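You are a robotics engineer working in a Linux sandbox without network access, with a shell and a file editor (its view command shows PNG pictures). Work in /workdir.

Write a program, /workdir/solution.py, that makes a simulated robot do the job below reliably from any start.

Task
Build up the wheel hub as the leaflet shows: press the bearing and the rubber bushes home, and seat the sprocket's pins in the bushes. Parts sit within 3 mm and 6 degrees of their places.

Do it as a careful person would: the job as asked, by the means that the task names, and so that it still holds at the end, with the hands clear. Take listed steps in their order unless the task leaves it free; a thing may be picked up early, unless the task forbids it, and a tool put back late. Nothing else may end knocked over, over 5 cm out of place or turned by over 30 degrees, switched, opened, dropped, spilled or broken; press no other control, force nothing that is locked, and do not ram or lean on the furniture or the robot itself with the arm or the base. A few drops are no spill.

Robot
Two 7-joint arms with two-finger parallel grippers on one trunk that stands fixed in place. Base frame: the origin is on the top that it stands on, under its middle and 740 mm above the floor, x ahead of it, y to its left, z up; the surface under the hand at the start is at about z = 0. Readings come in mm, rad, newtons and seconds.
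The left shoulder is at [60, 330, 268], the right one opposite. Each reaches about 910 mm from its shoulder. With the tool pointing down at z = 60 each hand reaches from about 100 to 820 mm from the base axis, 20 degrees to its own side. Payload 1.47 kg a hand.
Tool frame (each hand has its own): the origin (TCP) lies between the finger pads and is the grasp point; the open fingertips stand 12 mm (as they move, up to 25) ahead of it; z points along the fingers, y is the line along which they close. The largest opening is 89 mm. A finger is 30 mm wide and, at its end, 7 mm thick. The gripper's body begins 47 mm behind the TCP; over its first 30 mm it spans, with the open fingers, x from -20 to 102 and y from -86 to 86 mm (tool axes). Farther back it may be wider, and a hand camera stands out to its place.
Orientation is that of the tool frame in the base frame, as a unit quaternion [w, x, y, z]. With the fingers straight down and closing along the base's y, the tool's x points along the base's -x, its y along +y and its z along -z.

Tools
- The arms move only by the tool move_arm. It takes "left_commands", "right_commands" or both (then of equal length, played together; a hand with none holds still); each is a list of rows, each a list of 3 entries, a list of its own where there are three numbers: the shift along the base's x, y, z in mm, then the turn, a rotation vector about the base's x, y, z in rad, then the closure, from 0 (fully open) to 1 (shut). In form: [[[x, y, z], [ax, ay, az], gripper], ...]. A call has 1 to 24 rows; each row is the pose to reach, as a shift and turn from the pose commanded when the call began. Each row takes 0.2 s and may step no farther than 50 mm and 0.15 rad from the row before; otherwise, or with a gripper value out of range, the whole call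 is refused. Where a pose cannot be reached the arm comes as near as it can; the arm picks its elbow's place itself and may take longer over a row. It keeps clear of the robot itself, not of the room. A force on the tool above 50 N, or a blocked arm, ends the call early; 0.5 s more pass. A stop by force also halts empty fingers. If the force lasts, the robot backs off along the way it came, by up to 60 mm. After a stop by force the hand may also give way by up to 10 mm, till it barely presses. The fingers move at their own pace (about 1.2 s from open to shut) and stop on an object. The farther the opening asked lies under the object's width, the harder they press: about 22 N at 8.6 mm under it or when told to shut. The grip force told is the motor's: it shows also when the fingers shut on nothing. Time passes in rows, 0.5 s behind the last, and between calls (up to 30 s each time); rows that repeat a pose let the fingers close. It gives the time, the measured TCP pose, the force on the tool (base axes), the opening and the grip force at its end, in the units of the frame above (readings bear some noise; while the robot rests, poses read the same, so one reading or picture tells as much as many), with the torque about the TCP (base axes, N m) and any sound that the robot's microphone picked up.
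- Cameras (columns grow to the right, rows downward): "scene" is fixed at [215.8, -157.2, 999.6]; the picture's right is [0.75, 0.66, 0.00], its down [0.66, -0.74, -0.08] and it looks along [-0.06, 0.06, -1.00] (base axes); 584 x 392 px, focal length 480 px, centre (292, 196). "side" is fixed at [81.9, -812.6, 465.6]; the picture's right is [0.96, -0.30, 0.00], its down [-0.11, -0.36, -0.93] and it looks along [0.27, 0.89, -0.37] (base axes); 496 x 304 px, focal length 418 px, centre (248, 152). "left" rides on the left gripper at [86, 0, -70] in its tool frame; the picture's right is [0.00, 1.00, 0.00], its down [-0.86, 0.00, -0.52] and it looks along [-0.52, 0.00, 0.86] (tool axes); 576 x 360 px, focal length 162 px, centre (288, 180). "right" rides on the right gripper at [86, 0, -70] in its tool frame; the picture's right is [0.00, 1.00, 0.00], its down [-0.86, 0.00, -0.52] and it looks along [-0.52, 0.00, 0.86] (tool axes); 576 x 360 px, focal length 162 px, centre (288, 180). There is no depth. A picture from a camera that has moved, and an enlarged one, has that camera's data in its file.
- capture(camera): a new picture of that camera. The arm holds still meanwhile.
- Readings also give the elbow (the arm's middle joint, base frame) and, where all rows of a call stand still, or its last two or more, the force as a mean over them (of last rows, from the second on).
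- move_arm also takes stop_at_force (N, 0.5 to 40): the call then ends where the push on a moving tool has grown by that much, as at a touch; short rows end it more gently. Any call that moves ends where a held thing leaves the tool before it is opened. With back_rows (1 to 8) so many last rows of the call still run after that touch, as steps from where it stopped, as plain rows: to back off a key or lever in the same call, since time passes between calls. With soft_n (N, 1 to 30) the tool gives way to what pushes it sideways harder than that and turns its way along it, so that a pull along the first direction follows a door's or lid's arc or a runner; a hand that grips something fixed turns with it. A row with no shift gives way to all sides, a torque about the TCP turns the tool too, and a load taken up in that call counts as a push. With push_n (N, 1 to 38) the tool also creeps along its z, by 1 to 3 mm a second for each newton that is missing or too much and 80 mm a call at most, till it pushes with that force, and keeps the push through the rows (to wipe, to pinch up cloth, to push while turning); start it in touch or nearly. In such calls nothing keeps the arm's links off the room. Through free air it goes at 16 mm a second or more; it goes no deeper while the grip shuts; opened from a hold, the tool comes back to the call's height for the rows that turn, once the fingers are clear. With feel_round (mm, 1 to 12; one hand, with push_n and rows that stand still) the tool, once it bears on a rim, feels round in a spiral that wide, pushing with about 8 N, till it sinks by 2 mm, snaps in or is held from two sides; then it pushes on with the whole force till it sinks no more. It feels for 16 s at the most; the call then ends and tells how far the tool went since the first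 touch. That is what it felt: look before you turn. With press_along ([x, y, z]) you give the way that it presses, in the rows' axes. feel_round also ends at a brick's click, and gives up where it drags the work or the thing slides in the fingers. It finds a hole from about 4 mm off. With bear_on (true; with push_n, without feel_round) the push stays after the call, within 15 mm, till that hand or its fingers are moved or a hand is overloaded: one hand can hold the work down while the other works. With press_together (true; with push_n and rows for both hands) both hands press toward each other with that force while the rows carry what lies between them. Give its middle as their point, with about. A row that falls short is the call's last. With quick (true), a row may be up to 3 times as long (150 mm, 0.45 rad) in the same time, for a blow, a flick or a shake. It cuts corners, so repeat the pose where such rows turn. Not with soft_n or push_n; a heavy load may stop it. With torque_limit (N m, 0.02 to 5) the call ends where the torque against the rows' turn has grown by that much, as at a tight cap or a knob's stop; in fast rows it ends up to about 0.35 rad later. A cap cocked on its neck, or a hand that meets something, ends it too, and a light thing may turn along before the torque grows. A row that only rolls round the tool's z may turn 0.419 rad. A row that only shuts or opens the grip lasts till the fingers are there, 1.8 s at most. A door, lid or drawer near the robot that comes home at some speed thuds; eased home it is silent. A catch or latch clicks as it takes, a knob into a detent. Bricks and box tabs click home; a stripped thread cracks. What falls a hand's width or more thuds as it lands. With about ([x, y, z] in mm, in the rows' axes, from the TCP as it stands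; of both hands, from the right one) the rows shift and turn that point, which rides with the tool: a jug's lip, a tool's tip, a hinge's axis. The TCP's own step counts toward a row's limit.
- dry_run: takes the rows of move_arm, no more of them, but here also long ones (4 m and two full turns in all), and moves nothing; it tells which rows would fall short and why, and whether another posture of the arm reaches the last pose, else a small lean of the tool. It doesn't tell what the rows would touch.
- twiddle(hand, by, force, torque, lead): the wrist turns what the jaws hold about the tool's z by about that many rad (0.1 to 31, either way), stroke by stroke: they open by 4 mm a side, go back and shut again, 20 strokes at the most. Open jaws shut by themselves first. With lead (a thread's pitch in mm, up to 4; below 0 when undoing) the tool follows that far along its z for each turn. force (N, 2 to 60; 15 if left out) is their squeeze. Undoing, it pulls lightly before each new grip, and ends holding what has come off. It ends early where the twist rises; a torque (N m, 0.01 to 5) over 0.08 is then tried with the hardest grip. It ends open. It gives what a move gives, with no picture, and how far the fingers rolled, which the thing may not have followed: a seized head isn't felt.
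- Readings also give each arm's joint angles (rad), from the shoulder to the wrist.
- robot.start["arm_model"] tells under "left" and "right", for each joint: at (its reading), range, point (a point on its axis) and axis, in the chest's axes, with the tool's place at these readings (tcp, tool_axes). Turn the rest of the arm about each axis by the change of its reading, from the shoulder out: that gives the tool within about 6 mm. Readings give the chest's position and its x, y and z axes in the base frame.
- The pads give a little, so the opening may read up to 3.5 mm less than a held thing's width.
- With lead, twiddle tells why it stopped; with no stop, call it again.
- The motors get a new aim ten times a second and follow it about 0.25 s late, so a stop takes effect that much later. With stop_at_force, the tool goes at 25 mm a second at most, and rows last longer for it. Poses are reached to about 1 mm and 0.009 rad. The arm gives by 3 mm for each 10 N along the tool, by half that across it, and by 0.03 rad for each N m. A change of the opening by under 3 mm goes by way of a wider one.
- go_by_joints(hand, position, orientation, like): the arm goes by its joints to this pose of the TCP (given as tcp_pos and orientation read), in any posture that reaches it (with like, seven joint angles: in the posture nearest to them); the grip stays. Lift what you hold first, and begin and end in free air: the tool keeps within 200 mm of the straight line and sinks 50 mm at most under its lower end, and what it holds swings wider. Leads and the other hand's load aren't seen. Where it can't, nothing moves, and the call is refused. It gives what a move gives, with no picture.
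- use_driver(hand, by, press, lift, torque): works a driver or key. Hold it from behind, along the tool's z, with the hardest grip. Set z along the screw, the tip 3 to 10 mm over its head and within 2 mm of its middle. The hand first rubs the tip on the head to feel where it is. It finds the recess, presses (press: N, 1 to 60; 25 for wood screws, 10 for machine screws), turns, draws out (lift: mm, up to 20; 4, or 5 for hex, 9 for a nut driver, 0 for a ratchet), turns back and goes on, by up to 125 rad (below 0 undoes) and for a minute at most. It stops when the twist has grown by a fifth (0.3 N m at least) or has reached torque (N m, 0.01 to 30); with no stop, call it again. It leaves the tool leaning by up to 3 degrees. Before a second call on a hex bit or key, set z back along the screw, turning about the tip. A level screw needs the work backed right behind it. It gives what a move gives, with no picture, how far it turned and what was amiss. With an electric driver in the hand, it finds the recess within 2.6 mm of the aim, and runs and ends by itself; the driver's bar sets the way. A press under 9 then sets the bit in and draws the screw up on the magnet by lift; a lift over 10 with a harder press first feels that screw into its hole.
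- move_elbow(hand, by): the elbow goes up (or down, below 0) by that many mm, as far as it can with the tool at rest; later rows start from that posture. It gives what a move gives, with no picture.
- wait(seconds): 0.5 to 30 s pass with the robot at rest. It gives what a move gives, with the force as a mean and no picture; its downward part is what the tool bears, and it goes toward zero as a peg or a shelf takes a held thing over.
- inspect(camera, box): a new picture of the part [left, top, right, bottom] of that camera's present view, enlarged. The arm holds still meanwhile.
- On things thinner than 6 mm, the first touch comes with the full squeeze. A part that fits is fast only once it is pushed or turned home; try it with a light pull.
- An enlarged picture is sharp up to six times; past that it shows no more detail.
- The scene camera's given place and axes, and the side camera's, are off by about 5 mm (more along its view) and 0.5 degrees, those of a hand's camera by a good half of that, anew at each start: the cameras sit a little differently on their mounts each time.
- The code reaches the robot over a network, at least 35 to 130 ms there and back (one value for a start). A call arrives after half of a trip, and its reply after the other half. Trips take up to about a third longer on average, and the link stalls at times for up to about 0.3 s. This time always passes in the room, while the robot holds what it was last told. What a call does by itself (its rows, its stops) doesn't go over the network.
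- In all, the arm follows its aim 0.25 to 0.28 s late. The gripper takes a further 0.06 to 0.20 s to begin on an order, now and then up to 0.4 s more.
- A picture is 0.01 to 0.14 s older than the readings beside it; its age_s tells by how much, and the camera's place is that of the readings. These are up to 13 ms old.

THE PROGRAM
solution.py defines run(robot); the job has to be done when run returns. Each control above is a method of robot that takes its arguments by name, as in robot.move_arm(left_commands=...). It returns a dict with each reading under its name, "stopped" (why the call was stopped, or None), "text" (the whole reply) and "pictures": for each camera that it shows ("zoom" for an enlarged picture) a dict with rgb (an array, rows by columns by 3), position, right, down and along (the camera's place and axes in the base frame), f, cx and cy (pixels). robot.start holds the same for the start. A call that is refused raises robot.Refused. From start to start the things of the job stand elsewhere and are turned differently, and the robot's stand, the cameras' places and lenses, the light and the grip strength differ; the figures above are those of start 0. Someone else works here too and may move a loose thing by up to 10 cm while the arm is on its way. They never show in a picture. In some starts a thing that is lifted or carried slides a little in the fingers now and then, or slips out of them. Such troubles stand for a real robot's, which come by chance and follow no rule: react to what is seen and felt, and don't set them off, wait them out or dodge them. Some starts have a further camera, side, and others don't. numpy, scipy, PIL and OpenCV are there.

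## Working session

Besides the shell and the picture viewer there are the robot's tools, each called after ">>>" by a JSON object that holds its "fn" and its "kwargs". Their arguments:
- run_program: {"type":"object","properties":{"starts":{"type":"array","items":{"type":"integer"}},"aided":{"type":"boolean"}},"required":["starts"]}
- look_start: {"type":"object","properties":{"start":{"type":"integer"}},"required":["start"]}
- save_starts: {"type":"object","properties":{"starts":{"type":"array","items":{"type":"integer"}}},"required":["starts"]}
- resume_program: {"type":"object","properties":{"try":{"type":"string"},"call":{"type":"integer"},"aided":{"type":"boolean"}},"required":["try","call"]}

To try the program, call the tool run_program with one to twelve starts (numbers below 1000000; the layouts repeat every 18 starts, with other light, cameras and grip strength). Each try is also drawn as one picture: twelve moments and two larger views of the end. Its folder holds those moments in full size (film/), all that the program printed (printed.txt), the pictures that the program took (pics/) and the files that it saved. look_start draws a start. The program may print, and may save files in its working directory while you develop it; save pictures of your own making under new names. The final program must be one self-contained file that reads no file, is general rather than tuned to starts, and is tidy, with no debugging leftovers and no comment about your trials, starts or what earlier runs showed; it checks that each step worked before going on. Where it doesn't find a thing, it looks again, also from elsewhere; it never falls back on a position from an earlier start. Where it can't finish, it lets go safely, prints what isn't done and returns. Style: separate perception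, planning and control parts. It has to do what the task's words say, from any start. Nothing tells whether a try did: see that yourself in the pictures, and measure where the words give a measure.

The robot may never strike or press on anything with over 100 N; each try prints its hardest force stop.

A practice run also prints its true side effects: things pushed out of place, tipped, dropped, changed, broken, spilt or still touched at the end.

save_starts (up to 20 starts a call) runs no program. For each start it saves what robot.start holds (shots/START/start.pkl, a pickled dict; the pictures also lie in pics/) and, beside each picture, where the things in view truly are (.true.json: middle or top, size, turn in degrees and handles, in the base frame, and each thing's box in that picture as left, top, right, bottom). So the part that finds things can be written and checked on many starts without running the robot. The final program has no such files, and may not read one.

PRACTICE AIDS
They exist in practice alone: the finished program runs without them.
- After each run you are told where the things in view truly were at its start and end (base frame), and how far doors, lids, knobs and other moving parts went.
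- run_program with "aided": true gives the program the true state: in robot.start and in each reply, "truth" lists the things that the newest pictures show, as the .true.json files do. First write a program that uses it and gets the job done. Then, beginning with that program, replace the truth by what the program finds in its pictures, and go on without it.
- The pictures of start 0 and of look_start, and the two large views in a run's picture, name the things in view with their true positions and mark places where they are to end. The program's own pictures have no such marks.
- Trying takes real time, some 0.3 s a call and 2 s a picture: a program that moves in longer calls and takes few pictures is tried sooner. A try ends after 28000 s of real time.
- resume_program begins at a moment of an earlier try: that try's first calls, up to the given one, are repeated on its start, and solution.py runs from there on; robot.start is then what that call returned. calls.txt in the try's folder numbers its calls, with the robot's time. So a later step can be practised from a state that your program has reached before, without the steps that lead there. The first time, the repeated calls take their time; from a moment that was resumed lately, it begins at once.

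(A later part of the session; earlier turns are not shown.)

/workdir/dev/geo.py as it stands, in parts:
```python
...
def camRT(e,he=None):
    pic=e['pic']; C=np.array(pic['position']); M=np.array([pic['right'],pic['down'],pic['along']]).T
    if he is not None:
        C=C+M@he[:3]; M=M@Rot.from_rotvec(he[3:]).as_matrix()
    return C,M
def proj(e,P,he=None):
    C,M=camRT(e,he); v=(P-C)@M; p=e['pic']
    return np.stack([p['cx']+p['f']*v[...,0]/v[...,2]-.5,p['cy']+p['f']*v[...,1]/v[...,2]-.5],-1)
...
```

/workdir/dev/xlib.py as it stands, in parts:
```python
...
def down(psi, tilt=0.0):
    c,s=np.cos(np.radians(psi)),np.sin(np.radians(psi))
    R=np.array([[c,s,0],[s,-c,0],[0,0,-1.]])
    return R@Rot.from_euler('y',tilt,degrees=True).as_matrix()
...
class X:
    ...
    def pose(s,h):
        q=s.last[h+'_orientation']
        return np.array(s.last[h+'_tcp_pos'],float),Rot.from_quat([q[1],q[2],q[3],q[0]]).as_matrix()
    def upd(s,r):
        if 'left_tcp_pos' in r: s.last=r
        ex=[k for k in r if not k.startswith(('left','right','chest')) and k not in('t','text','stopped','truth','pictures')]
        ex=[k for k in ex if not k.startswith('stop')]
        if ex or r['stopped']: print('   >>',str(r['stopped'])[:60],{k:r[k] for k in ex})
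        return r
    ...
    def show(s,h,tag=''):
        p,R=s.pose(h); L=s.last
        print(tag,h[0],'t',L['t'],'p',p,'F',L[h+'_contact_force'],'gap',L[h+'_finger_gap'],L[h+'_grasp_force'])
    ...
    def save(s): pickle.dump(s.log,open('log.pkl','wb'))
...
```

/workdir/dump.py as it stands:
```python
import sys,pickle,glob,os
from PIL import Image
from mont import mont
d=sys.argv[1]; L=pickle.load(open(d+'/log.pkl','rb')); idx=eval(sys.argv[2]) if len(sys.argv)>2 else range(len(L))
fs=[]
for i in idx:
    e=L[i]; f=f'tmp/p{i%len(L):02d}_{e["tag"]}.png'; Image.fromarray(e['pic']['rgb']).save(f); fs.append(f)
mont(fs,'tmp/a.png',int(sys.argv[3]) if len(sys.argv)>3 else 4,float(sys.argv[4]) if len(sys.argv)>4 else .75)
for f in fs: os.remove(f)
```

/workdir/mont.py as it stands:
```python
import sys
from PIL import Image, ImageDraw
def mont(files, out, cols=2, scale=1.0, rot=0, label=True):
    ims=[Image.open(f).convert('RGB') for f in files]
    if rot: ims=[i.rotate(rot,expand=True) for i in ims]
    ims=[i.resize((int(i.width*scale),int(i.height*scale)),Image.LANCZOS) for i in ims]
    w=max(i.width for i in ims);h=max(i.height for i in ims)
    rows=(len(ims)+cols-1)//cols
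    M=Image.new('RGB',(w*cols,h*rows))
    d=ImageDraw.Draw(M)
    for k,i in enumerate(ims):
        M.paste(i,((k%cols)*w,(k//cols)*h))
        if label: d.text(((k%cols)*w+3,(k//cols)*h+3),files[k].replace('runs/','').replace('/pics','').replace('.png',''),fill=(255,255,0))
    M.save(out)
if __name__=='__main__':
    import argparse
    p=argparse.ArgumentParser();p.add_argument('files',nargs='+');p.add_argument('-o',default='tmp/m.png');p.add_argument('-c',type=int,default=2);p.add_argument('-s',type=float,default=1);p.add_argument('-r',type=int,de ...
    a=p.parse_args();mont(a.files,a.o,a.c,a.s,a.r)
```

View /workdir/tmp/a.png

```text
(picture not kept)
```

```bash
cd /workdir; grep -c heard runs/006_start0/printed.txt; cat > tmp/f4.py <<'EOF'
import sys; sys.path.insert(0,'dev')
from geo import *
from PIL import Image
L=pickle.load(open('runs/006_start0/log.pkl','rb'))
def plane(e,o,a,b,ra,rb,ppm=2,he=None,gain=1.0,grid=20):
    A,B=np.meshgrid(np.arange(*ra,1/ppm),np.arange(*rb,1/ppm))
    uv=proj(e,o+A[...,None]*a+B[...,None]*b,he).astype(np.float32)
    im=cv2.remap(e['pic']['rgb'],uv[...,0],uv[...,1],cv2.INTER_CUBIC); im=(255*(im/255.)**gain).astype(np.uint8)
    for v in range(int(np.ceil(ra[0]/grid)*grid),ra[1],grid):
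        u=int((v-ra[0])*ppm); im[::3,u]=(0,255,0); cv2.putText(im,str(v),(u+1,10),0,.3,(255,255,0))
    for v in range(int(np.ceil(rb[0]/grid)*grid),rb[1],grid):
        u=int((v-rb[0])*ppm); im[u,::3]=(0,255,0); cv2.putText(im,str(v),(1,u+9),0,.3,(255,255,0))
    return im
ims=[]
for i,ax in ((8,0),(9,1),(11,1)):
    e=L[i]; p,R=e['other']; ims.append(plane(e,p,R[:,ax],R[:,2],(-120,120),(-200,40),2.2,gain=.6))
top=np.hstack(ims)
he=np.r_[0.066,2.943,1.429,np.radians([-0.054,0.572,-0.547])]
X,Y,Z=np.eye(3)
b=[plane(L[14],np.zeros(3),X,-Z,(-120,120),(-200,40),2.2,he,.6),plane(L[14],np.array([0,28.,0]),X,-Z,(-120,120),(-200,40),2.2,he,.6),plane(L[12],np.array([70.,0,0]),Y,-Z,(-120,120),(-200,40),2.2,he,.6)]
Image.fromarray(np.vstack([top,np.hstack(b)])).save('tmp/a.png')
for i in (8,12,13,14): print(L[i]['pic']['position'])
EOF
python3 tmp/f4.py; python3 - <<'EOF'
import pickle, json, numpy as np
for i in range(18):
    s=pickle.load(open(f'shots/{i}/start.pkl','rb')); th={}
    for c in s['pictures']:
        for t in json.load(open(f'shots/{i}/pics/000_{c}.true.json'))['things']: th[(t['name'],tuple(t['centre']))]=t
    print(i,'; '.join(f"{k[0]} {[int(v) for v in k[1][:2]]}{int(t['yaw']) if 'leaf' in k[0] else ''}" for k,t in sorted(th.items()) if k[0] in('rusty spring','blue shroud','top eye','brass float','carburettor leaflet') or 'damper' in k[0]))
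EOF
```

```text
0
[ 258.4 -215.   258.2]
[338.9   1.8 226.7]
[225.1 226.3 227.2]
[131.6 258.9 233.4]
0 blue shroud [330, 285]; brass float [235, -415]; carburettor leaflet [464, -540]-90; rusty spring [415, 285]; top eye [245, 300]
1 blue shroud [330, 285]; brass float [235, -415]; carburettor leaflet [464, -540]-90; rusty spring [415, 285]; top eye [245, 300]
2 blue shroud [330, 285]; brass float [235, -415]; carburettor leaflet [464, -540]-90; rusty spring [415, 285]; top eye [245, 300]
3 blue shroud [330, 285]; brass float [235, -415]; carburettor leaflet [464, -540]-90; rusty spring [415, 285]; top eye [245, 300]
4 blue shroud [330, 285]; damper leaflet [584, 485]-90; rusty spring [415, 285]; top eye [245, 300]
5 blue shroud [330, 285]; brass float [235, -415]; carburettor leaflet [464, -540]-90; rusty spring [415, 285]; top eye [245, 300]
6 blue shroud [330, 235]; brass float [235, -465]; carburettor leaflet [464, -590]-90; rusty spring [415, 235]; top eye [245, 250]
7 blue shroud [330, 285]; brass float [235, -415]; carburettor leaflet [464, -540]-90; rusty spring [415, 285]; top eye [245, 300]
8 blue shroud [330, 285]; brass float [235, -415]; carburettor leaflet [464, -540]-90; rusty spring [415, 285]; top eye [245, 300]
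9 blue shroud [330, 285]; brass float [235, -415]; carburettor leaflet [464, -540]-90; rusty spring [415, 285]; top eye [245, 300]
10 blue shroud [280, 135]; carburettor leaflet [414, -690]-90; rusty spring [365, 135]; top eye [195, 150]
11 blue shroud [330, 285]; brass float [235, -415]; carburettor leaflet [464, -540]-90; rusty spring [415, 285]; top eye [245, 300]
12 blue shroud [330, 285]; brass float [235, -415]; carburettor leaflet [464, -540]-90; rusty spring [415, 285]; top eye [245, 300]
13 blue shroud [330, 185]; brass float [235, -515]; carburettor leaflet [464, -640]-90; rusty spring [415, 185]; top eye [245, 200]
14 blue shroud [330, 285]; brass float [235, -415]; carburettor leaflet [464, -540]-90; rusty spring [415, 285]; top eye [245, 300]
15 blue shroud [330, 285]; brass float [235, -415]; rusty spring [415, 285]; top eye [245, 300]
16 blue shroud [330, 285]; brass float [235, -415]; carburettor leaflet [464, -540]-90; rusty spring [415, 285]
17 blue shroud [330, 285]; damper leaflet [584, 485]-90; rusty spring [415, 285]
```

View /workdir/tmp/a.png

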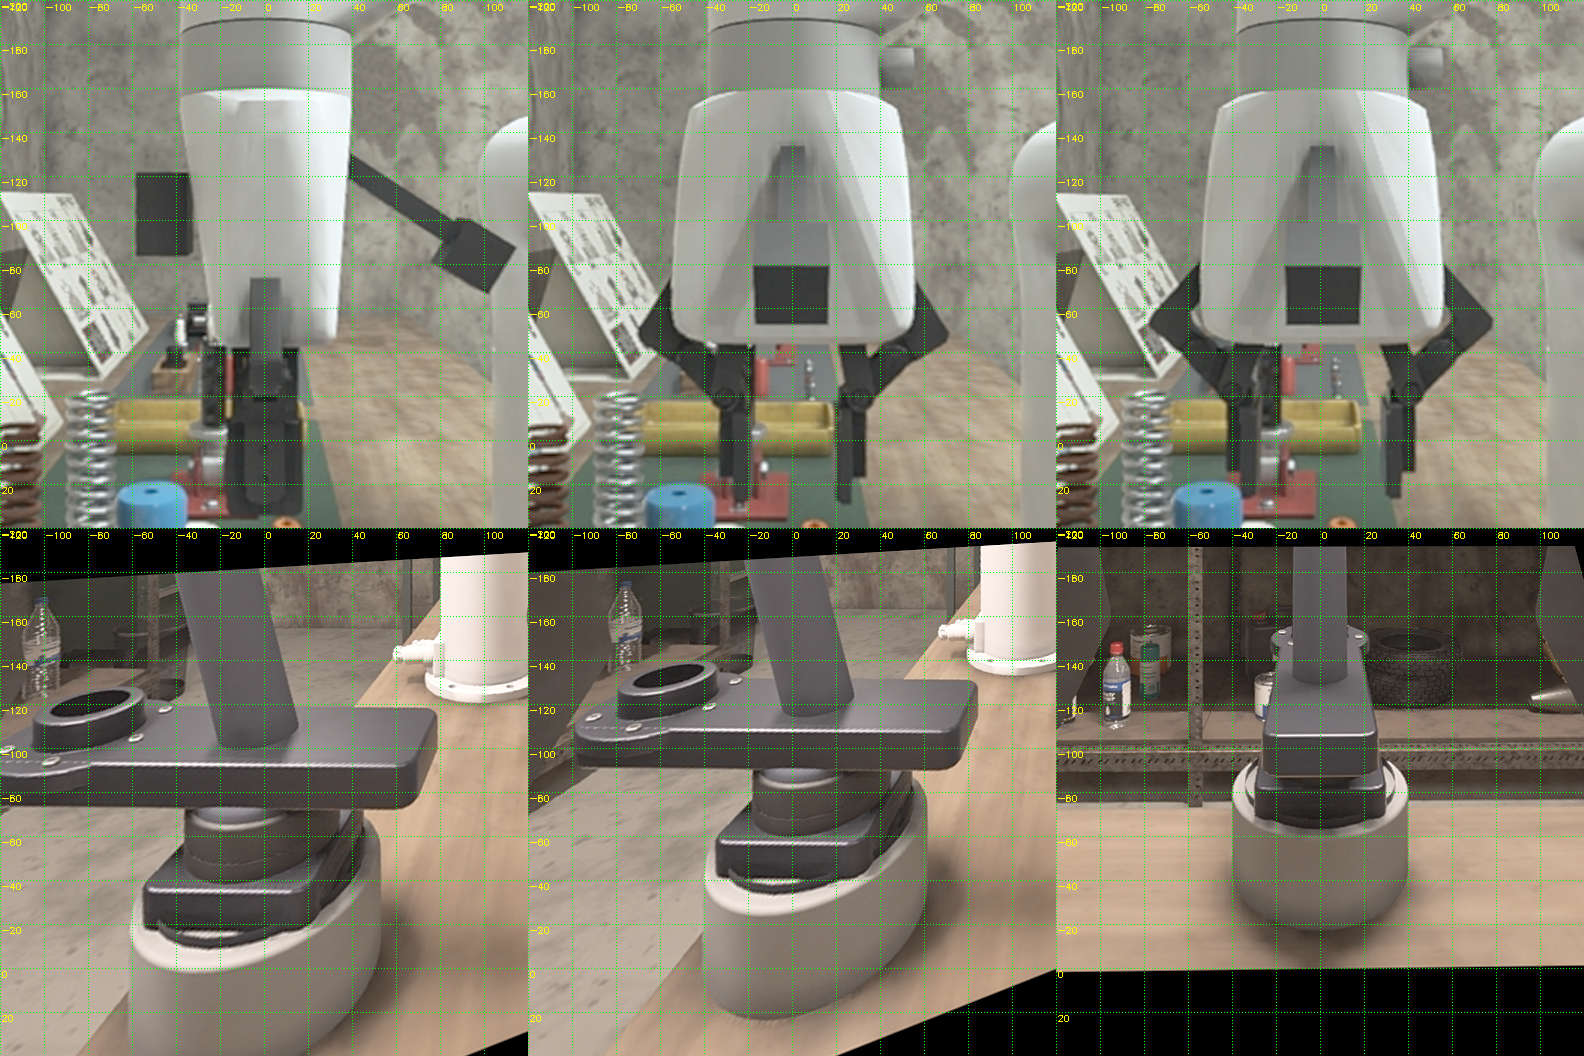

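```bash
cd /workdir
cat > dev/e5.py <<'EOF'
def run(robot):
    x=X(robot)
    def both(pl,pr):
        d={h:np.array(p)-x.pose(h)[0] for h,p in(('left',pl),('right',pr))}
        w={h:Rot.from_matrix(down(180)@x.pose(h)[1].T).as_rotvec() for h in d}
        n=int(np.ceil(max(np.linalg.norm(v) for v in d.values())/40))+0
        n=max(n,1)
        rows={h+'_commands':[[list(d[h]*min(i+1,n)/n),list(w[h]*min(i+1,n)/n),0] for i in range(n+3)] for h in d}
        x.upd(robot.move_arm(**rows))
    pl,pr=x.pose('left')[0],x.pose('right')[0]
    both([pl[0]-30,pl[1],340],[pr[0]-30,pr[1],340])
    truth={}
    for sx in (376,190):
        for dx,dy in((0,0),(0,50),(-50 if sx>300 else 50,0)):
            both([sx+dx,130-dy,340],[sx+dx,-190-dy,340])
            for h in('left','right'):
                o=robot.inspect(camera=h,box=[136,0,440,190])
                x.log.append(dict(tag='survey',name=h,pic=o['pictures']['zoom'],pose=x.pose(h),truth=o.get('truth')))
                x.show(h); print(x.last[h+'_joint angles'])
    x.log[0]['truth0']=robot.start['truth']
    x.save()
EOF
cat dev/xlib.py dev/e5.py > solution.py
```

```text
(no output)
```

>>> {"fn": "run_program", "kwargs": {"starts": [5,7,10,13,16,17], "aided": true}}

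```text
start 5: the program ran to its end; ended at 12 s after 19 calls; force stops 0; side effects: none; picture: runs/007_start5/film.png
truly, at the start (base frame, mm): wheel hub middle [307.0, 33.0, 28.0], turned 25.0 degrees; spacer tube middle [423.0, 165.0, 17.0], turned -90.0 degrees; sprocket middle [309.0, -203.0, 21.0], turned 75.0 degrees; wheel bearing middle [149.0, -87.0, 5.0], turned -114.0 degrees; rubber bush middle [100.0, 21.0, 11.0], turned 24.0 degrees; rubber bush middle [151.0, -25.0, 11.0], turned -3.0 degrees; rubber bush middle [126.0, -143.0, 11.0], turned -60.0 degrees; rubber bush middle [396.0, 218.0, 11.0], turned 125.0 degrees; wheel hub leaflet middle [534.0, -74.0, 133.0], turned -89.0 degrees; rusty spring middle [415.0, 285.0, 59.0], turned -90.0 degrees; blue shroud middle [330.0, 285.0, 39.0], turned -90.0 degrees; brass float middle [235.0, -415.0, 18.0], turned -90.0 degrees; new spring middle [385.0, 370.0, 59.0], turned -90.0 degrees; top eye middle [245.0, 300.0, 21.0], turned -90.0 degrees; float chamber lid middle [150.0, -415.0, 17.0], turned -90.0 degrees; carburettor leaflet middle [464.0, -540.0, 133.0], turned -90.0 degrees
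truly, at the end (base frame, mm): wheel hub middle [307.0, 33.0, 28.0], turned 25.0 degrees; spacer tube middle [423.0, 165.0, 17.0], turned -90.0 degrees; sprocket middle [309.0, -203.0, 21.0], turned 75.0 degrees; wheel bearing middle [149.0, -87.0, 5.0], turned -114.0 degrees; rubber bush middle [100.0, 21.0, 11.0], turned 24.0 degrees; rubber bush middle [151.0, -25.0, 11.0], turned -3.0 degrees; rubber bush middle [126.0, -143.0, 11.0], turned -60.0 degrees; rubber bush middle [396.0, 218.0, 11.0], turned 125.0 degrees; blue shroud middle [330.0, 285.0, 39.0], turned -90.0 degrees; top eye middle [245.0, 300.0, 21.0], turned -90.0 degrees; rusty spring middle [415.0, 285.0, 59.0], turned -90.0 degrees; new spring middle [385.0, 370.0, 59.0], turned -90.0 degrees; brass float middle [235.0, -415.0, 18.0], turned -90.0 degrees; wheel hub leaflet middle [534.0, -74.0, 133.0], turned -89.0 degrees; float chamber lid middle [150.0, -415.0, 17.0], turned -90.0 degrees; spring guide middle [310.0, 370.0, 9.0], turned -90.0 degrees
 l t 3.2 p [374.7 130.2 340.5] F [-0.8, -0.3, -0.1] gap 88.9 0.0
[0.661, -0.36, -0.079, 2.077, -0.028, 1.424, -2.548]
 r t 3.2 p [ 376.1 -190.   340. ] F [0.3, 0.1, 0.1] gap 88.8 0.1
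[1.108, -0.538, -0.517, 2.142, -0.257, 1.482, -2.464]
 l t 4.8 p [375.6  79.7 339.4] F [-0.2, 0.4, 0.1] gap 88.9 0.2
[0.695, -0.257, -0.021, 1.988, -0.005, 1.41, -2.466]
 r t 4.8 p [ 374.6 -239.4  339.5] F [-0.4, 0.6, -0.6] gap 88.8 0.0
[1.051, -0.632, -0.546, 2.185, -0.312, 1.518, -2.531]
 l t 6.5 p [325.6 130.6 339.7] F [0.5, 0.1, 0.3] gap 88.9 0.0
[0.686, -0.496, -0.031, 2.187, -0.016, 1.45, -2.48]
 r t 6.5 p [ 326.  -190.9  340.4] F [-0.5, 0.6, -0.8] gap 88.8 0.0
[1.072, -0.677, -0.401, 2.251, -0.248, 1.529, -2.381]
 l t 8.7 p [189.9 130.1 340.7] F [0.3, -0.4, 0.8] gap 88.9 0.0
[0.773, -0.833, 0.133, 2.379, 0.098, 1.59, -2.276]
 r t 8.7 p [ 190.3 -190.3  339.2] F [-0.1, 0.3, 0.3] gap 88.8 0.1
[1.082, -1.007, -0.131, 2.454, -0.112, 1.691, -2.143]
 l t 10.6 p [190.5  79.2 339.5] F [0.6, -0.4, -0.1] gap 88.9 0.2
[0.784, -0.686, 0.206, 2.299, 0.131, 1.52, -2.203]
 r t 10.6 p [ 190.1 -239.8  339.8] F [-1.1, 0.0, -0.3] gap 88.8 0.0
[1.051, -1.147, -0.185, 2.482, -0.173, 1.796, -2.206]
 l t 12.3 p [241.1 130.8 339.3] F [-0.4, -0.3, -0.7] gap 88.9 0.1
[0.742, -0.717, 0.059, 2.33, 0.038, 1.529, -2.356]
 r t 12.3 p [ 240.1 -190.4  341. ] F [0.4, 0.2, 0.4] gap 88.8 0.0
[1.089, -0.899, -0.244, 2.391, -0.19, 1.635, -2.218]

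start 7: the program ran to its end; ended at 15 s after 19 calls; force stops 0; side effects: none; picture: runs/007_start7/film.png
truly, at the start (base frame, mm): wheel hub middle [285.0, 25.0, 28.0], turned -19.0 degrees; spacer tube middle [79.0, 19.0, 17.0], turned 21.0 degrees; sprocket middle [242.0, -276.0, 21.0], turned 9.0 degrees; wheel bearing middle [284.0, 184.0, 5.0], turned 126.0 degrees; rubber bush middle [285.0, -120.0, 11.0], turned 142.0 degrees; rubber bush middle [184.0, -126.0, 11.0], turned -106.0 degrees; rubber bush middle [168.0, 37.0, 11.0], turned -78.0 degrees; rubber bush middle [82.0, 143.0, 11.0], turned 50.0 degrees; carburettor leaflet middle [464.0, -540.0, 133.0], turned -90.0 degrees; rusty spring middle [415.0, 285.0, 59.0], turned -90.0 degrees; wheel hub leaflet middle [573.0, -63.0, 133.0], turned -88.0 degrees; blue shroud middle [330.0, 285.0, 39.0], turned -90.0 degrees; brass float middle [235.0, -415.0, 18.0], turned -90.0 degrees; new spring middle [385.0, 370.0, 59.0], turned -90.0 degrees; carburettor body middle [209.0, -540.0, 38.0], turned -90.0 degrees; top eye middle [245.0, 300.0, 21.0], turned -90.0 degrees
truly, at the end (base frame, mm): wheel hub middle [285.0, 25.0, 28.0], turned -19.0 degrees; spacer tube middle [79.0, 19.0, 17.0], turned 21.0 degrees; sprocket middle [242.0, -276.0, 21.0], turned 9.0 degrees; wheel bearing middle [284.0, 184.0, 5.0], turned 126.0 degrees; rubber bush middle [285.0, -120.0, 11.0], turned 142.0 degrees; rubber bush middle [184.0, -126.0, 11.0], turned -106.0 degrees; rubber bush middle [168.0, 37.0, 11.0], turned -78.0 degrees; rubber bush middle [82.0, 143.0, 11.0], turned 50.0 degrees; blue shroud middle [330.0, 285.0, 39.0], turned -90.0 degrees; top eye middle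 [245.0, 300.0, 21.0], turned -90.0 degrees; rusty spring middle [415.0, 285.0, 59.0], turned -90.0 degrees; new spring middle [385.0, 370.0, 59.0], turned -90.0 degrees; brass float middle [235.0, -415.0, 18.0], turned -90.0 degrees; float chamber lid middle [150.0, -415.0, 17.0], turned -90.0 degrees; spring guide middle [310.0, 370.0, 9.0], turned -90.0 degrees; new bump stop middle [245.0, 380.0, 10.0], turned -90.0 degrees
 l t 4.3 p [374.9 129.3 340.1] F [-0.6, -0.6, -0.3] gap 88.8 0.0
[0.82, -0.365, -0.206, 2.073, -0.073, 1.424, -2.503]
 r t 4.3 p [ 376.5 -190.9  339.2] F [-0.3, 0.1, 0.0] gap 89.0 0.1
[-0.929, -0.883, 0.838, 2.103, 0.618, 1.695, 2.915]
 l t 6.2 p [375.8  81.2 340.8] F [0.2, 0.2, -0.5] gap 88.8 0.1
[0.852, -0.264, -0.159, 1.988, -0.042, 1.414, -2.436]
 r t 6.2 p [ 376.2 -240.1  339.4] F [0.5, 0.7, -0.3] gap 89.0 0.0
[-0.944, -0.86, 0.766, 2.154, 0.557, 1.667, 2.817]
 l t 8.1 p [326.8 130.6 338.9] F [-0.1, -0.4, 0.5] gap 88.8 0.1
[0.834, -0.499, -0.145, 2.187, -0.07, 1.45, -2.426]
 r t 8.1 p [ 325.2 -189.6  340.1] F [0.2, 0.0, -0.8] gap 89.0 0.0
[-0.848, -1.047, 0.73, 2.201, 0.634, 1.799, 2.878]
 l t 10.4 p [187.9 129.7 338.6] F [0.7, 0.4, -0.6] gap 88.8 0.0
[0.902, -0.829, 0.059, 2.389, 0.044, 1.581, -2.197]
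 r t 10.4 p [ 189.7 -189.7  340.4] F [0.2, -0.8, -0.2] gap 89.0 0.0
[-0.778, -1.475, 0.478, 2.354, 0.586, 2.164, 2.766]
 l t 12.3 p [190.7  79.6 340.8] F [-0.4, -0.3, -0.5] gap 88.8 0.0
[0.915, -0.674, 0.119, 2.297, 0.073, 1.515, -2.138]
 r t 12.3 p [ 189.1 -239.8  339.7] F [0.4, -0.6, -0.7] gap 89.0 0.0
[-0.778, -1.435, 0.405, 2.421, 0.466, 2.093, 2.667]
 l t 14.2 p [240.6 131.9 340.3] F [-0.1, 0.1, -0.5] gap 88.8 0.0
[0.867, -0.719, -0.023, 2.328, -0.016, 1.532, -2.29]
 r t 14.2 p [ 240.8 -189.9  340.9] F [0.7, -1.3, 0.4] gap 89.0 0.0
[-0.855, -1.361, 0.571, 2.309, 0.644, 2.059, 2.765]

start 10: the program ran to its end; ended at 14 s after 19 calls; force stops 0; side effects: none; picture: runs/007_start10/film.png
truly, at the start (base frame, mm): wheel hub middle [232.0, -188.0, 28.0], turned -96.0 degrees; spacer tube middle [326.0, 24.0, 17.0], turned 88.0 degrees; sprocket middle [254.0, -347.0, 21.0], turned -173.0 degrees; wheel bearing middle [3.0, -92.0, 5.0], turned -116.0 degrees; rubber bush middle [107.0, -188.0, 11.0], turned 120.0 degrees; rubber bush middle [192.0, 99.0, 11.0], turned 4.0 degrees; rubber bush middle [44.0, -159.0, 11.0], turned -91.0 degrees; rubber bush middle [90.0, -112.0, 11.0], turned 180.0 degrees; wheel hub leaflet middle [456.0, -227.0, 133.0], turned -92.0 degrees; carburettor leaflet middle [414.0, -690.0, 133.0], turned -90.0 degrees; rusty spring middle [365.0, 135.0, 59.0], turned -90.0 degrees; blue shroud middle [280.0, 135.0, 39.0], turned -90.0 degrees; new spring middle [335.0, 220.0, 59.0], turned -90.0 degrees; carburettor body middle [159.0, -690.0, 38.0], turned -90.0 degrees; top eye middle [195.0, 150.0, 21.0], turned -90.0 degrees; float chamber lid middle [100.0, -565.0, 17.0], turned -90.0 degrees
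truly, at the end (base frame, mm): wheel hub middle [232.0, -188.0, 28.0], turned -96.0 degrees; spacer tube middle [326.0, 24.0, 17.0], turned 88.0 degrees; sprocket middle [254.0, -347.0, 21.0], turned -173.0 degrees; wheel bearing middle [3.0, -92.0, 5.0], turned -116.0 degrees; rubber bush middle [107.0, -188.0, 11.0], turned 120.0 degrees; rubber bush middle [192.0, 99.0, 11.0], turned 4.0 degrees; rubber bush middle [44.0, -159.0, 11.0], turned -91.0 degrees; rubber bush middle [90.0, -112.0, 11.0], turned 180.0 degrees; blue shroud middle [280.0, 135.0, 39.0], turned -90.0 degrees; rusty spring middle [365.0, 135.0, 59.0], turned -90.0 degrees; new spring middle [335.0, 220.0, 59.0], turned -90.0 degrees; top eye middle [195.0, 150.0, 21.0], turned -90.0 degrees; wheel hub leaflet middle [456.0, -227.0, 133.0], turned -92.0 degrees; spring guide middle [260.0, 220.0, 9.0], turned -90.0 degrees; new bump stop middle [195.0, 230.0, 10.0], turned -90.0 degrees; damper leaflet middle [534.0, 335.0, 133.0], turned -90.0 degrees
 l t 4.6 p [377.  130.1 340.3] F [0.4, -0.5, 0.8] gap 88.7 0.1
[0.56, -0.351, 0.002, 2.07, 0.002, 1.421, -2.578]
 r t 4.6 p [ 374.1 -190.3  340.2] F [0.4, 0.6, 0.8] gap 88.7 0.0
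[-0.974, -0.932, 0.841, 2.1, 0.653, 1.733, 2.878]
 l t 6.4 p [375.5  79.2 340.6] F [-0.1, -1.1, -0.3] gap 88.7 0.2
[0.595, -0.257, 0.065, 1.984, 0.017, 1.412, -2.492]
 r t 6.4 p [ 376.2 -239.5  340. ] F [-0.3, 1.0, 0.7] gap 88.7 0.2
[-1.011, -0.908, 0.785, 2.145, 0.597, 1.705, 2.773]
 l t 8.2 p [325.6 130.1 339. ] F [-0.6, -0.2, -0.2] gap 88.7 0.0
[0.59, -0.497, 0.042, 2.19, 0.019, 1.447, -2.515]
 r t 8.2 p [ 326.5 -190.2  339.9] F [0.3, 0.6, -0.2] gap 88.7 0.0
[-0.871, -1.059, 0.735, 2.199, 0.646, 1.81, 2.862]
 l t 10.5 p [190.8 130.5 340.4] F [-0.1, -0.7, -0.2] gap 88.7 0.1
[0.698, -0.843, 0.175, 2.381, 0.129, 1.593, -2.321]
 r t 10.5 p [ 191.2 -189.8  339.4] F [-0.2, -0.8, -1.1] gap 88.7 0.2
[-0.777, -1.473, 0.482, 2.356, 0.588, 2.157, 2.77]
 l t 12.2 p [190.6  78.7 339.1] F [0.5, 0.4, 0.1] gap 88.7 0.1
[0.707, -0.689, 0.257, 2.293, 0.164, 1.529, -2.241]
 r t 12.2 p [ 189.5 -239.7  340.7] F [-0.1, -0.6, 0.0] gap 88.7 0.1
[-0.775, -1.429, 0.403, 2.419, 0.464, 2.091, 2.67]
 l t 14.0 p [239.  130.1 340.2] F [0.0, -0.8, -0.3] gap 88.7 0.1
[0.668, -0.726, 0.113, 2.328, 0.072, 1.532, -2.389]
 r t 14.0 p [ 239.7 -189.4  339.8] F [0.7, 0.1, 0.2] gap 88.7 0.0
[-0.846, -1.363, 0.572, 2.313, 0.642, 2.056, 2.763]

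start 13: the program ran to its end; ended at 13 s after 19 calls; force stops 0; side effects: none; picture: runs/007_start13/film.png
truly, at the start (base frame, mm): wheel hub middle [244.0, -161.0, 28.0], turned -96.0 degrees; spacer tube middle [204.0, -4.0, 17.0], turned 52.0 degrees; sprocket middle [261.0, -387.0, 21.0], turned 159.0 degrees; wheel bearing middle [357.0, 75.0, 5.0], turned 113.0 degrees; rubber bush middle [265.0, 54.0, 11.0], turned -153.0 degrees; rubber bush middle [368.0, -138.0, 11.0], turned -15.0 degrees; rubber bush middle [20.0, -88.0, 11.0], turned 26.0 degrees; rubber bush middle [136.0, 42.0, 11.0], turned -82.0 degrees; carburettor leaflet middle [464.0, -640.0, 133.0], turned -90.0 degrees; wheel hub leaflet middle [568.0, -152.0, 133.0], turned -91.0 degrees; brass float middle [235.0, -515.0, 18.0], turned -90.0 degrees; rusty spring middle [415.0, 185.0, 59.0], turned -90.0 degrees; carburettor body middle [209.0, -640.0, 38.0], turned -90.0 degrees; blue shroud middle [330.0, 185.0, 39.0], turned -90.0 degrees; fuel union middle [70.0, -508.0, 6.0], turned -90.0 degrees; top eye middle [245.0, 200.0, 21.0], turned -90.0 degrees
truly, at the end (base frame, mm): wheel hub middle [244.0, -161.0, 28.0], turned -96.0 degrees; spacer tube middle [204.0, -4.0, 17.0], turned 52.0 degrees; sprocket middle [261.0, -387.0, 21.0], turned 159.0 degrees; wheel bearing middle [357.0, 75.0, 5.0], turned 113.0 degrees; rubber bush middle [265.0, 54.0, 11.0], turned -153.0 degrees; rubber bush middle [368.0, -138.0, 11.0], turned -15.0 degrees; rubber bush middle [20.0, -88.0, 11.0], turned 26.0 degrees; rubber bush middle [136.0, 42.0, 11.0], turned -82.0 degrees; blue shroud middle [330.0, 185.0, 39.0], turned -90.0 degrees; top eye middle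 [245.0, 200.0, 21.0], turned -90.0 degrees; rusty spring middle [415.0, 185.0, 59.0], turned -90.0 degrees; new spring middle [385.0, 270.0, 59.0], turned -90.0 degrees; new bump stop middle [245.0, 280.0, 10.0], turned -90.0 degrees; spring guide middle [310.0, 270.0, 9.0], turned -90.0 degrees; wheel hub leaflet middle [568.0, -152.0, 133.0], turned -91.0 degrees
 l t 3.9 p [372.8 131.3 339.6] F [0.2, 0.5, 0.5] gap 88.9 0.0
[0.691, -0.368, -0.101, 2.084, -0.037, 1.422, -2.539]
 r t 3.9 p [ 375.8 -189.8  343. ] F [1.2, 0.4, -0.2] gap 88.8 0.0
[-0.976, -0.922, 0.843, 2.087, 0.648, 1.735, 2.885]
 l t 5.5 p [376.4  79.3 340.5] F [-0.2, 0.0, 0.2] gap 88.9 0.1
[0.724, -0.255, -0.047, 1.983, -0.012, 1.412, -2.461]
 r t 5.5 p [ 373.9 -241.1  339.7] F [-0.3, 0.1, 0.4] gap 88.8 0.1
[-0.988, -0.901, 0.773, 2.154, 0.585, 1.696, 2.782]
 l t 7.2 p [327.9 126.5 338.9] F [0.2, 0.0, 0.2] gap 88.9 0.0
[0.716, -0.482, -0.051, 2.178, -0.024, 1.445, -2.468]
 r t 7.2 p [ 327.7 -189.2  341.3] F [0.1, -1.0, 0.0] gap 88.8 0.0
[-0.859, -1.042, 0.735, 2.192, 0.637, 1.801, 2.876]
 l t 9.2 p [189.8 134.1 342.7] F [0.1, -0.9, -0.1] gap 88.9 0.0
[0.808, -0.84, 0.105, 2.379, 0.077, 1.599, -2.262]
 r t 9.2 p [ 190.2 -187.6  343.8] F [0.4, 0.2, -0.3] gap 88.8 0.0
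[-0.796, -1.475, 0.476, 2.339, 0.59, 2.176, 2.759]
 l t 10.9 p [190.9  80.  339.5] F [0.1, 0.5, -0.3] gap 88.9 0.2
[0.82, -0.684, 0.18, 2.3, 0.113, 1.517, -2.187]
 r t 10.9 p [ 191.4 -240.3  337.9] F [0.1, -0.2, 0.3] gap 88.8 0.0
[-0.794, -1.44, 0.41, 2.424, 0.473, 2.093, 2.653]
 l t 12.5 p [240.5 129.  341.3] F [0.1, -0.6, 0.0] gap 88.9 0.2
[0.778, -0.712, 0.04, 2.321, 0.026, 1.531, -2.334]
 r t 12.5 p [ 239.7 -192.5  338.7] F [-0.6, 0.0, 0.5] gap 88.8 0.1
[-0.864, -1.374, 0.569, 2.318, 0.642, 2.063, 2.742]

start 16: the program ran to its end; ended at 13 s after 19 calls; force stops 0; side effects: none; picture: runs/007_start16/film.png
truly, at the start (base frame, mm): wheel hub middle [279.0, -53.0, 28.0], turned -176.0 degrees; spacer tube middle [419.0, 219.0, 17.0], turned -63.0 degrees; sprocket middle [210.0, -274.0, 21.0], turned -11.0 degrees; wheel bearing middle [323.0, -194.0, 5.0], turned 154.0 degrees; rubber bush middle [133.0, -112.0, 11.0], turned 35.0 degrees; rubber bush middle [229.0, 224.0, 11.0], turned 74.0 degrees; rubber bush middle [337.0, 81.0, 11.0], turned -25.0 degrees; rubber bush middle [215.0, 83.0, 11.0], turned 136.0 degrees; carburettor leaflet middle [464.0, -540.0, 133.0], turned -90.0 degrees; wheel hub leaflet middle [550.0, -29.0, 133.0], turned -93.0 degrees; brass float middle [235.0, -415.0, 18.0], turned -90.0 degrees; rusty spring middle [415.0, 285.0, 59.0], turned -90.0 degrees; float chamber lid middle [150.0, -415.0, 17.0], turned -90.0 degrees; carburettor body middle [209.0, -540.0, 38.0], turned -90.0 degrees; blue shroud middle [330.0, 285.0, 39.0], turned -90.0 degrees; new spring middle [385.0, 370.0, 59.0], turned -90.0 degrees
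truly, at the end (base frame, mm): wheel hub middle [279.0, -53.0, 28.0], turned -176.0 degrees; spacer tube middle [419.0, 219.0, 17.0], turned -63.0 degrees; sprocket middle [210.0, -274.0, 21.0], turned -11.0 degrees; wheel bearing middle [323.0, -194.0, 5.0], turned 154.0 degrees; rubber bush middle [133.0, -112.0, 11.0], turned 35.0 degrees; rubber bush middle [229.0, 224.0, 11.0], turned 74.0 degrees; rubber bush middle [337.0, 81.0, 11.0], turned -25.0 degrees; rubber bush middle [215.0, 83.0, 11.0], turned 136.0 degrees; blue shroud middle [330.0, 285.0, 39.0], turned -90.0 degrees; top eye middle [245.0, 300.0, 21.0], turned -90.0 degrees; rusty spring middle [415.0, 285.0, 59.0], turned -90.0 degrees; new spring middle [385.0, 370.0, 59.0], turned -90.0 degrees; brass float middle [235.0, -415.0, 18.0], turned -90.0 degrees; float chamber lid middle [150.0, -415.0, 17.0], turned -90.0 degrees; spring guide middle [310.0, 370.0, 9.0], turned -90.0 degrees; new bump stop middle [245.0, 380.0, 10.0], turned -90.0 degrees
 l t 3.8 p [375.  130.2 340.1] F [0.7, 0.3, -0.1] gap 89.1 0.0
[0.518, -0.358, 0.038, 2.077, 0.014, 1.422, -2.588]
 r t 3.8 p [ 375.2 -190.1  339.9] F [-0.1, -0.5, 0.3] gap 88.8 0.0
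[-0.946, -0.904, 0.84, 2.101, 0.632, 1.71, 2.902]
 l t 5.5 p [375.4  80.1 340.4] F [-0.3, 0.4, 0.4] gap 89.1 0.0
[0.552, -0.26, 0.101, 1.988, 0.026, 1.412, -2.496]
 r t 5.5 p [ 376.5 -239.5  340.9] F [0.3, 0.7, 0.3] gap 88.8 0.0
[-0.965, -0.873, 0.773, 2.147, 0.569, 1.682, 2.806]
 l t 7.2 p [325.9 130.3 339.5] F [0.1, -0.3, -0.7] gap 89.1 0.1
[0.55, -0.496, 0.072, 2.187, 0.035, 1.449, -2.532]
 r t 7.2 p [ 325.7 -191.1  339.2] F [0.1, 0.8, -0.5] gap 88.8 0.1
[-0.829, -1.031, 0.726, 2.208, 0.621, 1.784, 2.89]
 l t 9.2 p [191.4 128.8 339.9] F [-0.4, 0.2, -1.0] gap 89.1 0.0
[0.641, -0.845, 0.209, 2.377, 0.155, 1.597, -2.356]
 r t 9.2 p [ 190.6 -189.4  339.5] F [0.2, -0.3, -0.3] gap 88.8 0.1
[-0.799, -1.485, 0.48, 2.354, 0.592, 2.173, 2.751]
 l t 10.9 p [189.7  80.  340.1] F [0.4, -0.5, 0.1] gap 89.1 0.0
[0.649, -0.712, 0.295, 2.297, 0.19, 1.536, -2.274]
 r t 10.9 p [ 189.2 -239.8  340.4] F [0.5, 0.2, 0.1] gap 88.8 0.0
[-0.798, -1.44, 0.403, 2.417, 0.468, 2.103, 2.651]
 l t 12.6 p [240.2 130.7 339.7] F [0.7, 1.1, 0.7] gap 89.1 0.1
[0.611, -0.728, 0.147, 2.328, 0.098, 1.534, -2.424]
 r t 12.6 p [ 240.6 -189.9  339.6] F [0.0, -0.6, -0.2] gap 88.8 0.1
[-0.871, -1.374, 0.572, 2.311, 0.649, 2.068, 2.744]

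start 17: the program ran to its end; ended at 15 s after 19 calls; force stops 0; side effects: none; picture: runs/007_start17/film.png
truly, at the start (base frame, mm): wheel hub middle [299.0, 55.0, 28.0], turned -24.0 degrees; spacer tube middle [406.0, 195.0, 17.0], turned -91.0 degrees; sprocket middle [255.0, -213.0, 21.0], turned 50.0 degrees; wheel bearing middle [30.0, 132.0, 5.0], turned -32.0 degrees; rubber bush middle [195.0, 257.0, 11.0], turned -63.0 degrees; rubber bush middle [343.0, -67.0, 11.0], turned -61.0 degrees; rubber bush middle [355.0, 234.0, 11.0], turned 70.0 degrees; rubber bush middle [196.0, 173.0, 11.0], turned 163.0 degrees; damper leaflet middle [584.0, 485.0, 133.0], turned -90.0 degrees; new spring middle [385.0, 370.0, 59.0], turned -90.0 degrees; wheel hub leaflet middle [565.0, 15.0, 133.0], turned -95.0 degrees; rusty spring middle [415.0, 285.0, 59.0], turned -90.0 degrees; blue shroud middle [330.0, 285.0, 39.0], turned -90.0 degrees; spring guide middle [310.0, 370.0, 9.0], turned -90.0 degrees; new bump stop middle [245.0, 380.0, 10.0], turned -90.0 degrees; scrap tray middle [325.0, 645.0, 15.0], turned -90.0 degrees
truly, at the end (base frame, mm): wheel hub middle [299.0, 55.0, 28.0], turned -24.0 degrees; spacer tube middle [406.0, 195.0, 17.0], turned -91.0 degrees; sprocket middle [255.0, -213.0, 21.0], turned 50.0 degrees; wheel bearing middle [30.0, 132.0, 5.0], turned -32.0 degrees; rubber bush middle [195.0, 257.0, 11.0], turned -63.0 degrees; rubber bush middle [343.0, -67.0, 11.0], turned -61.0 degrees; rubber bush middle [355.0, 234.0, 11.0], turned 70.0 degrees; rubber bush middle [196.0, 173.0, 11.0], turned 163.0 degrees; blue shroud middle [330.0, 285.0, 39.0], turned -90.0 degrees; top eye middle [245.0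, 300.0, 21.0], turned -90.0 degrees; rusty spring middle [415.0, 285.0, 59.0], turned -90.0 degrees; new spring middle [385.0, 370.0, 59.0], turned -90.0 degrees; brass float middle [235.0, -415.0, 18.0], turned -90.0 degrees; float chamber lid middle [150.0, -415.0, 17.0], turned -90.0 degrees; spring guide middle [310.0, 370.0, 9.0], turned -90.0 degrees; new bump stop middle [245.0, 380.0, 10.0], turned -90.0 degrees
 l t 4.5 p [374.7 129.4 339. ] F [-0.2, -0.2, -0.5] gap 88.8 0.0
[-1.035, -1.021, 0.925, 2.005, 0.778, 1.819, 2.951]
 r t 4.5 p [ 376.9 -190.1  342.1] F [0.3, -0.2, 0.1] gap 89.2 0.0
[-0.019, -0.478, 0.332, 2.14, 0.152, 1.459, -2.882]
 l t 6.5 p [377.3  79.2 340.2] F [0.4, -0.1, -0.5] gap 88.8 0.1
[-1.093, -1.075, 0.981, 1.897, 0.878, 1.887, 3.025]
 r t 6.5 p [ 375.9 -241.2  339.4] F [0.2, -0.4, 0.1] gap 89.2 0.0
[-0.045, -0.529, 0.237, 2.196, 0.12, 1.463, -2.995]
 l t 8.5 p [324.  130.4 339.2] F [0.0, 0.5, -0.3] gap 88.8 0.1
[-0.939, -1.157, 0.812, 2.107, 0.782, 1.913, 2.927]
 r t 8.5 p [ 326.9 -187.6  338.9] F [0.3, 0.4, 0.2] gap 89.2 0.1
[0.007, -0.646, 0.337, 2.255, 0.201, 1.506, -2.876]
 l t 10.9 p [191.1 128.9 342. ] F [-0.5, 0.0, -0.1] gap 88.8 0.1
[-0.689, -1.44, 0.579, 2.265, 0.71, 2.157, 2.983]
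 r t 10.9 p [ 191.5 -191.9  341.3] F [0.6, -0.3, -0.2] gap 89.2 0.0
[0.188, -1.072, 0.293, 2.436, 0.26, 1.752, -2.761]
 l t 12.3 p [190.4 101.4 339.7] F [-0.5, 0.4, -0.1] gap 88.8 0.1
[-0.675, -1.435, 0.627, 2.224, 0.771, 2.159, 3.06]
 r t 12.3 p [ 189.5 -239.2  338.9] F [1.0, -0.3, -0.9] gap 89.2 0.0
[0.33, -1.127, 0.117, 2.491, 0.112, 1.775, -2.738]
 l t 14.3 p [240.4 131.3 340.2] F [0.2, -0.2, 0.4] gap 88.8 0.0
[-0.771, -1.333, 0.658, 2.229, 0.738, 2.058, 2.948]
 r t 14.3 p [ 239.3 -189.   341. ] F [-0.8, -0.7, -1.0] gap 89.2 0.0
[0.316, -0.885, 0.199, 2.393, 0.154, 1.623, -2.691]
```

```bash
cd /workdir; python3 - <<'EOF'
import pickle
from PIL import Image
from mont import mont
fs=[]
for s in (5,7,10,13):
    L=pickle.load(open(f'runs/007_start{s}/log.pkl','rb'))
    for i in (7,6,1,0):
        f=f'tmp/s{s}_{i}.png'; Image.fromarray(L[i]['pic']['rgb']).save(f); fs.append(f)
mont(fs,'tmp/a.png',4,.8)
EOF
rm tmp/s[0-9]*.png
```

```text
(no output)
```

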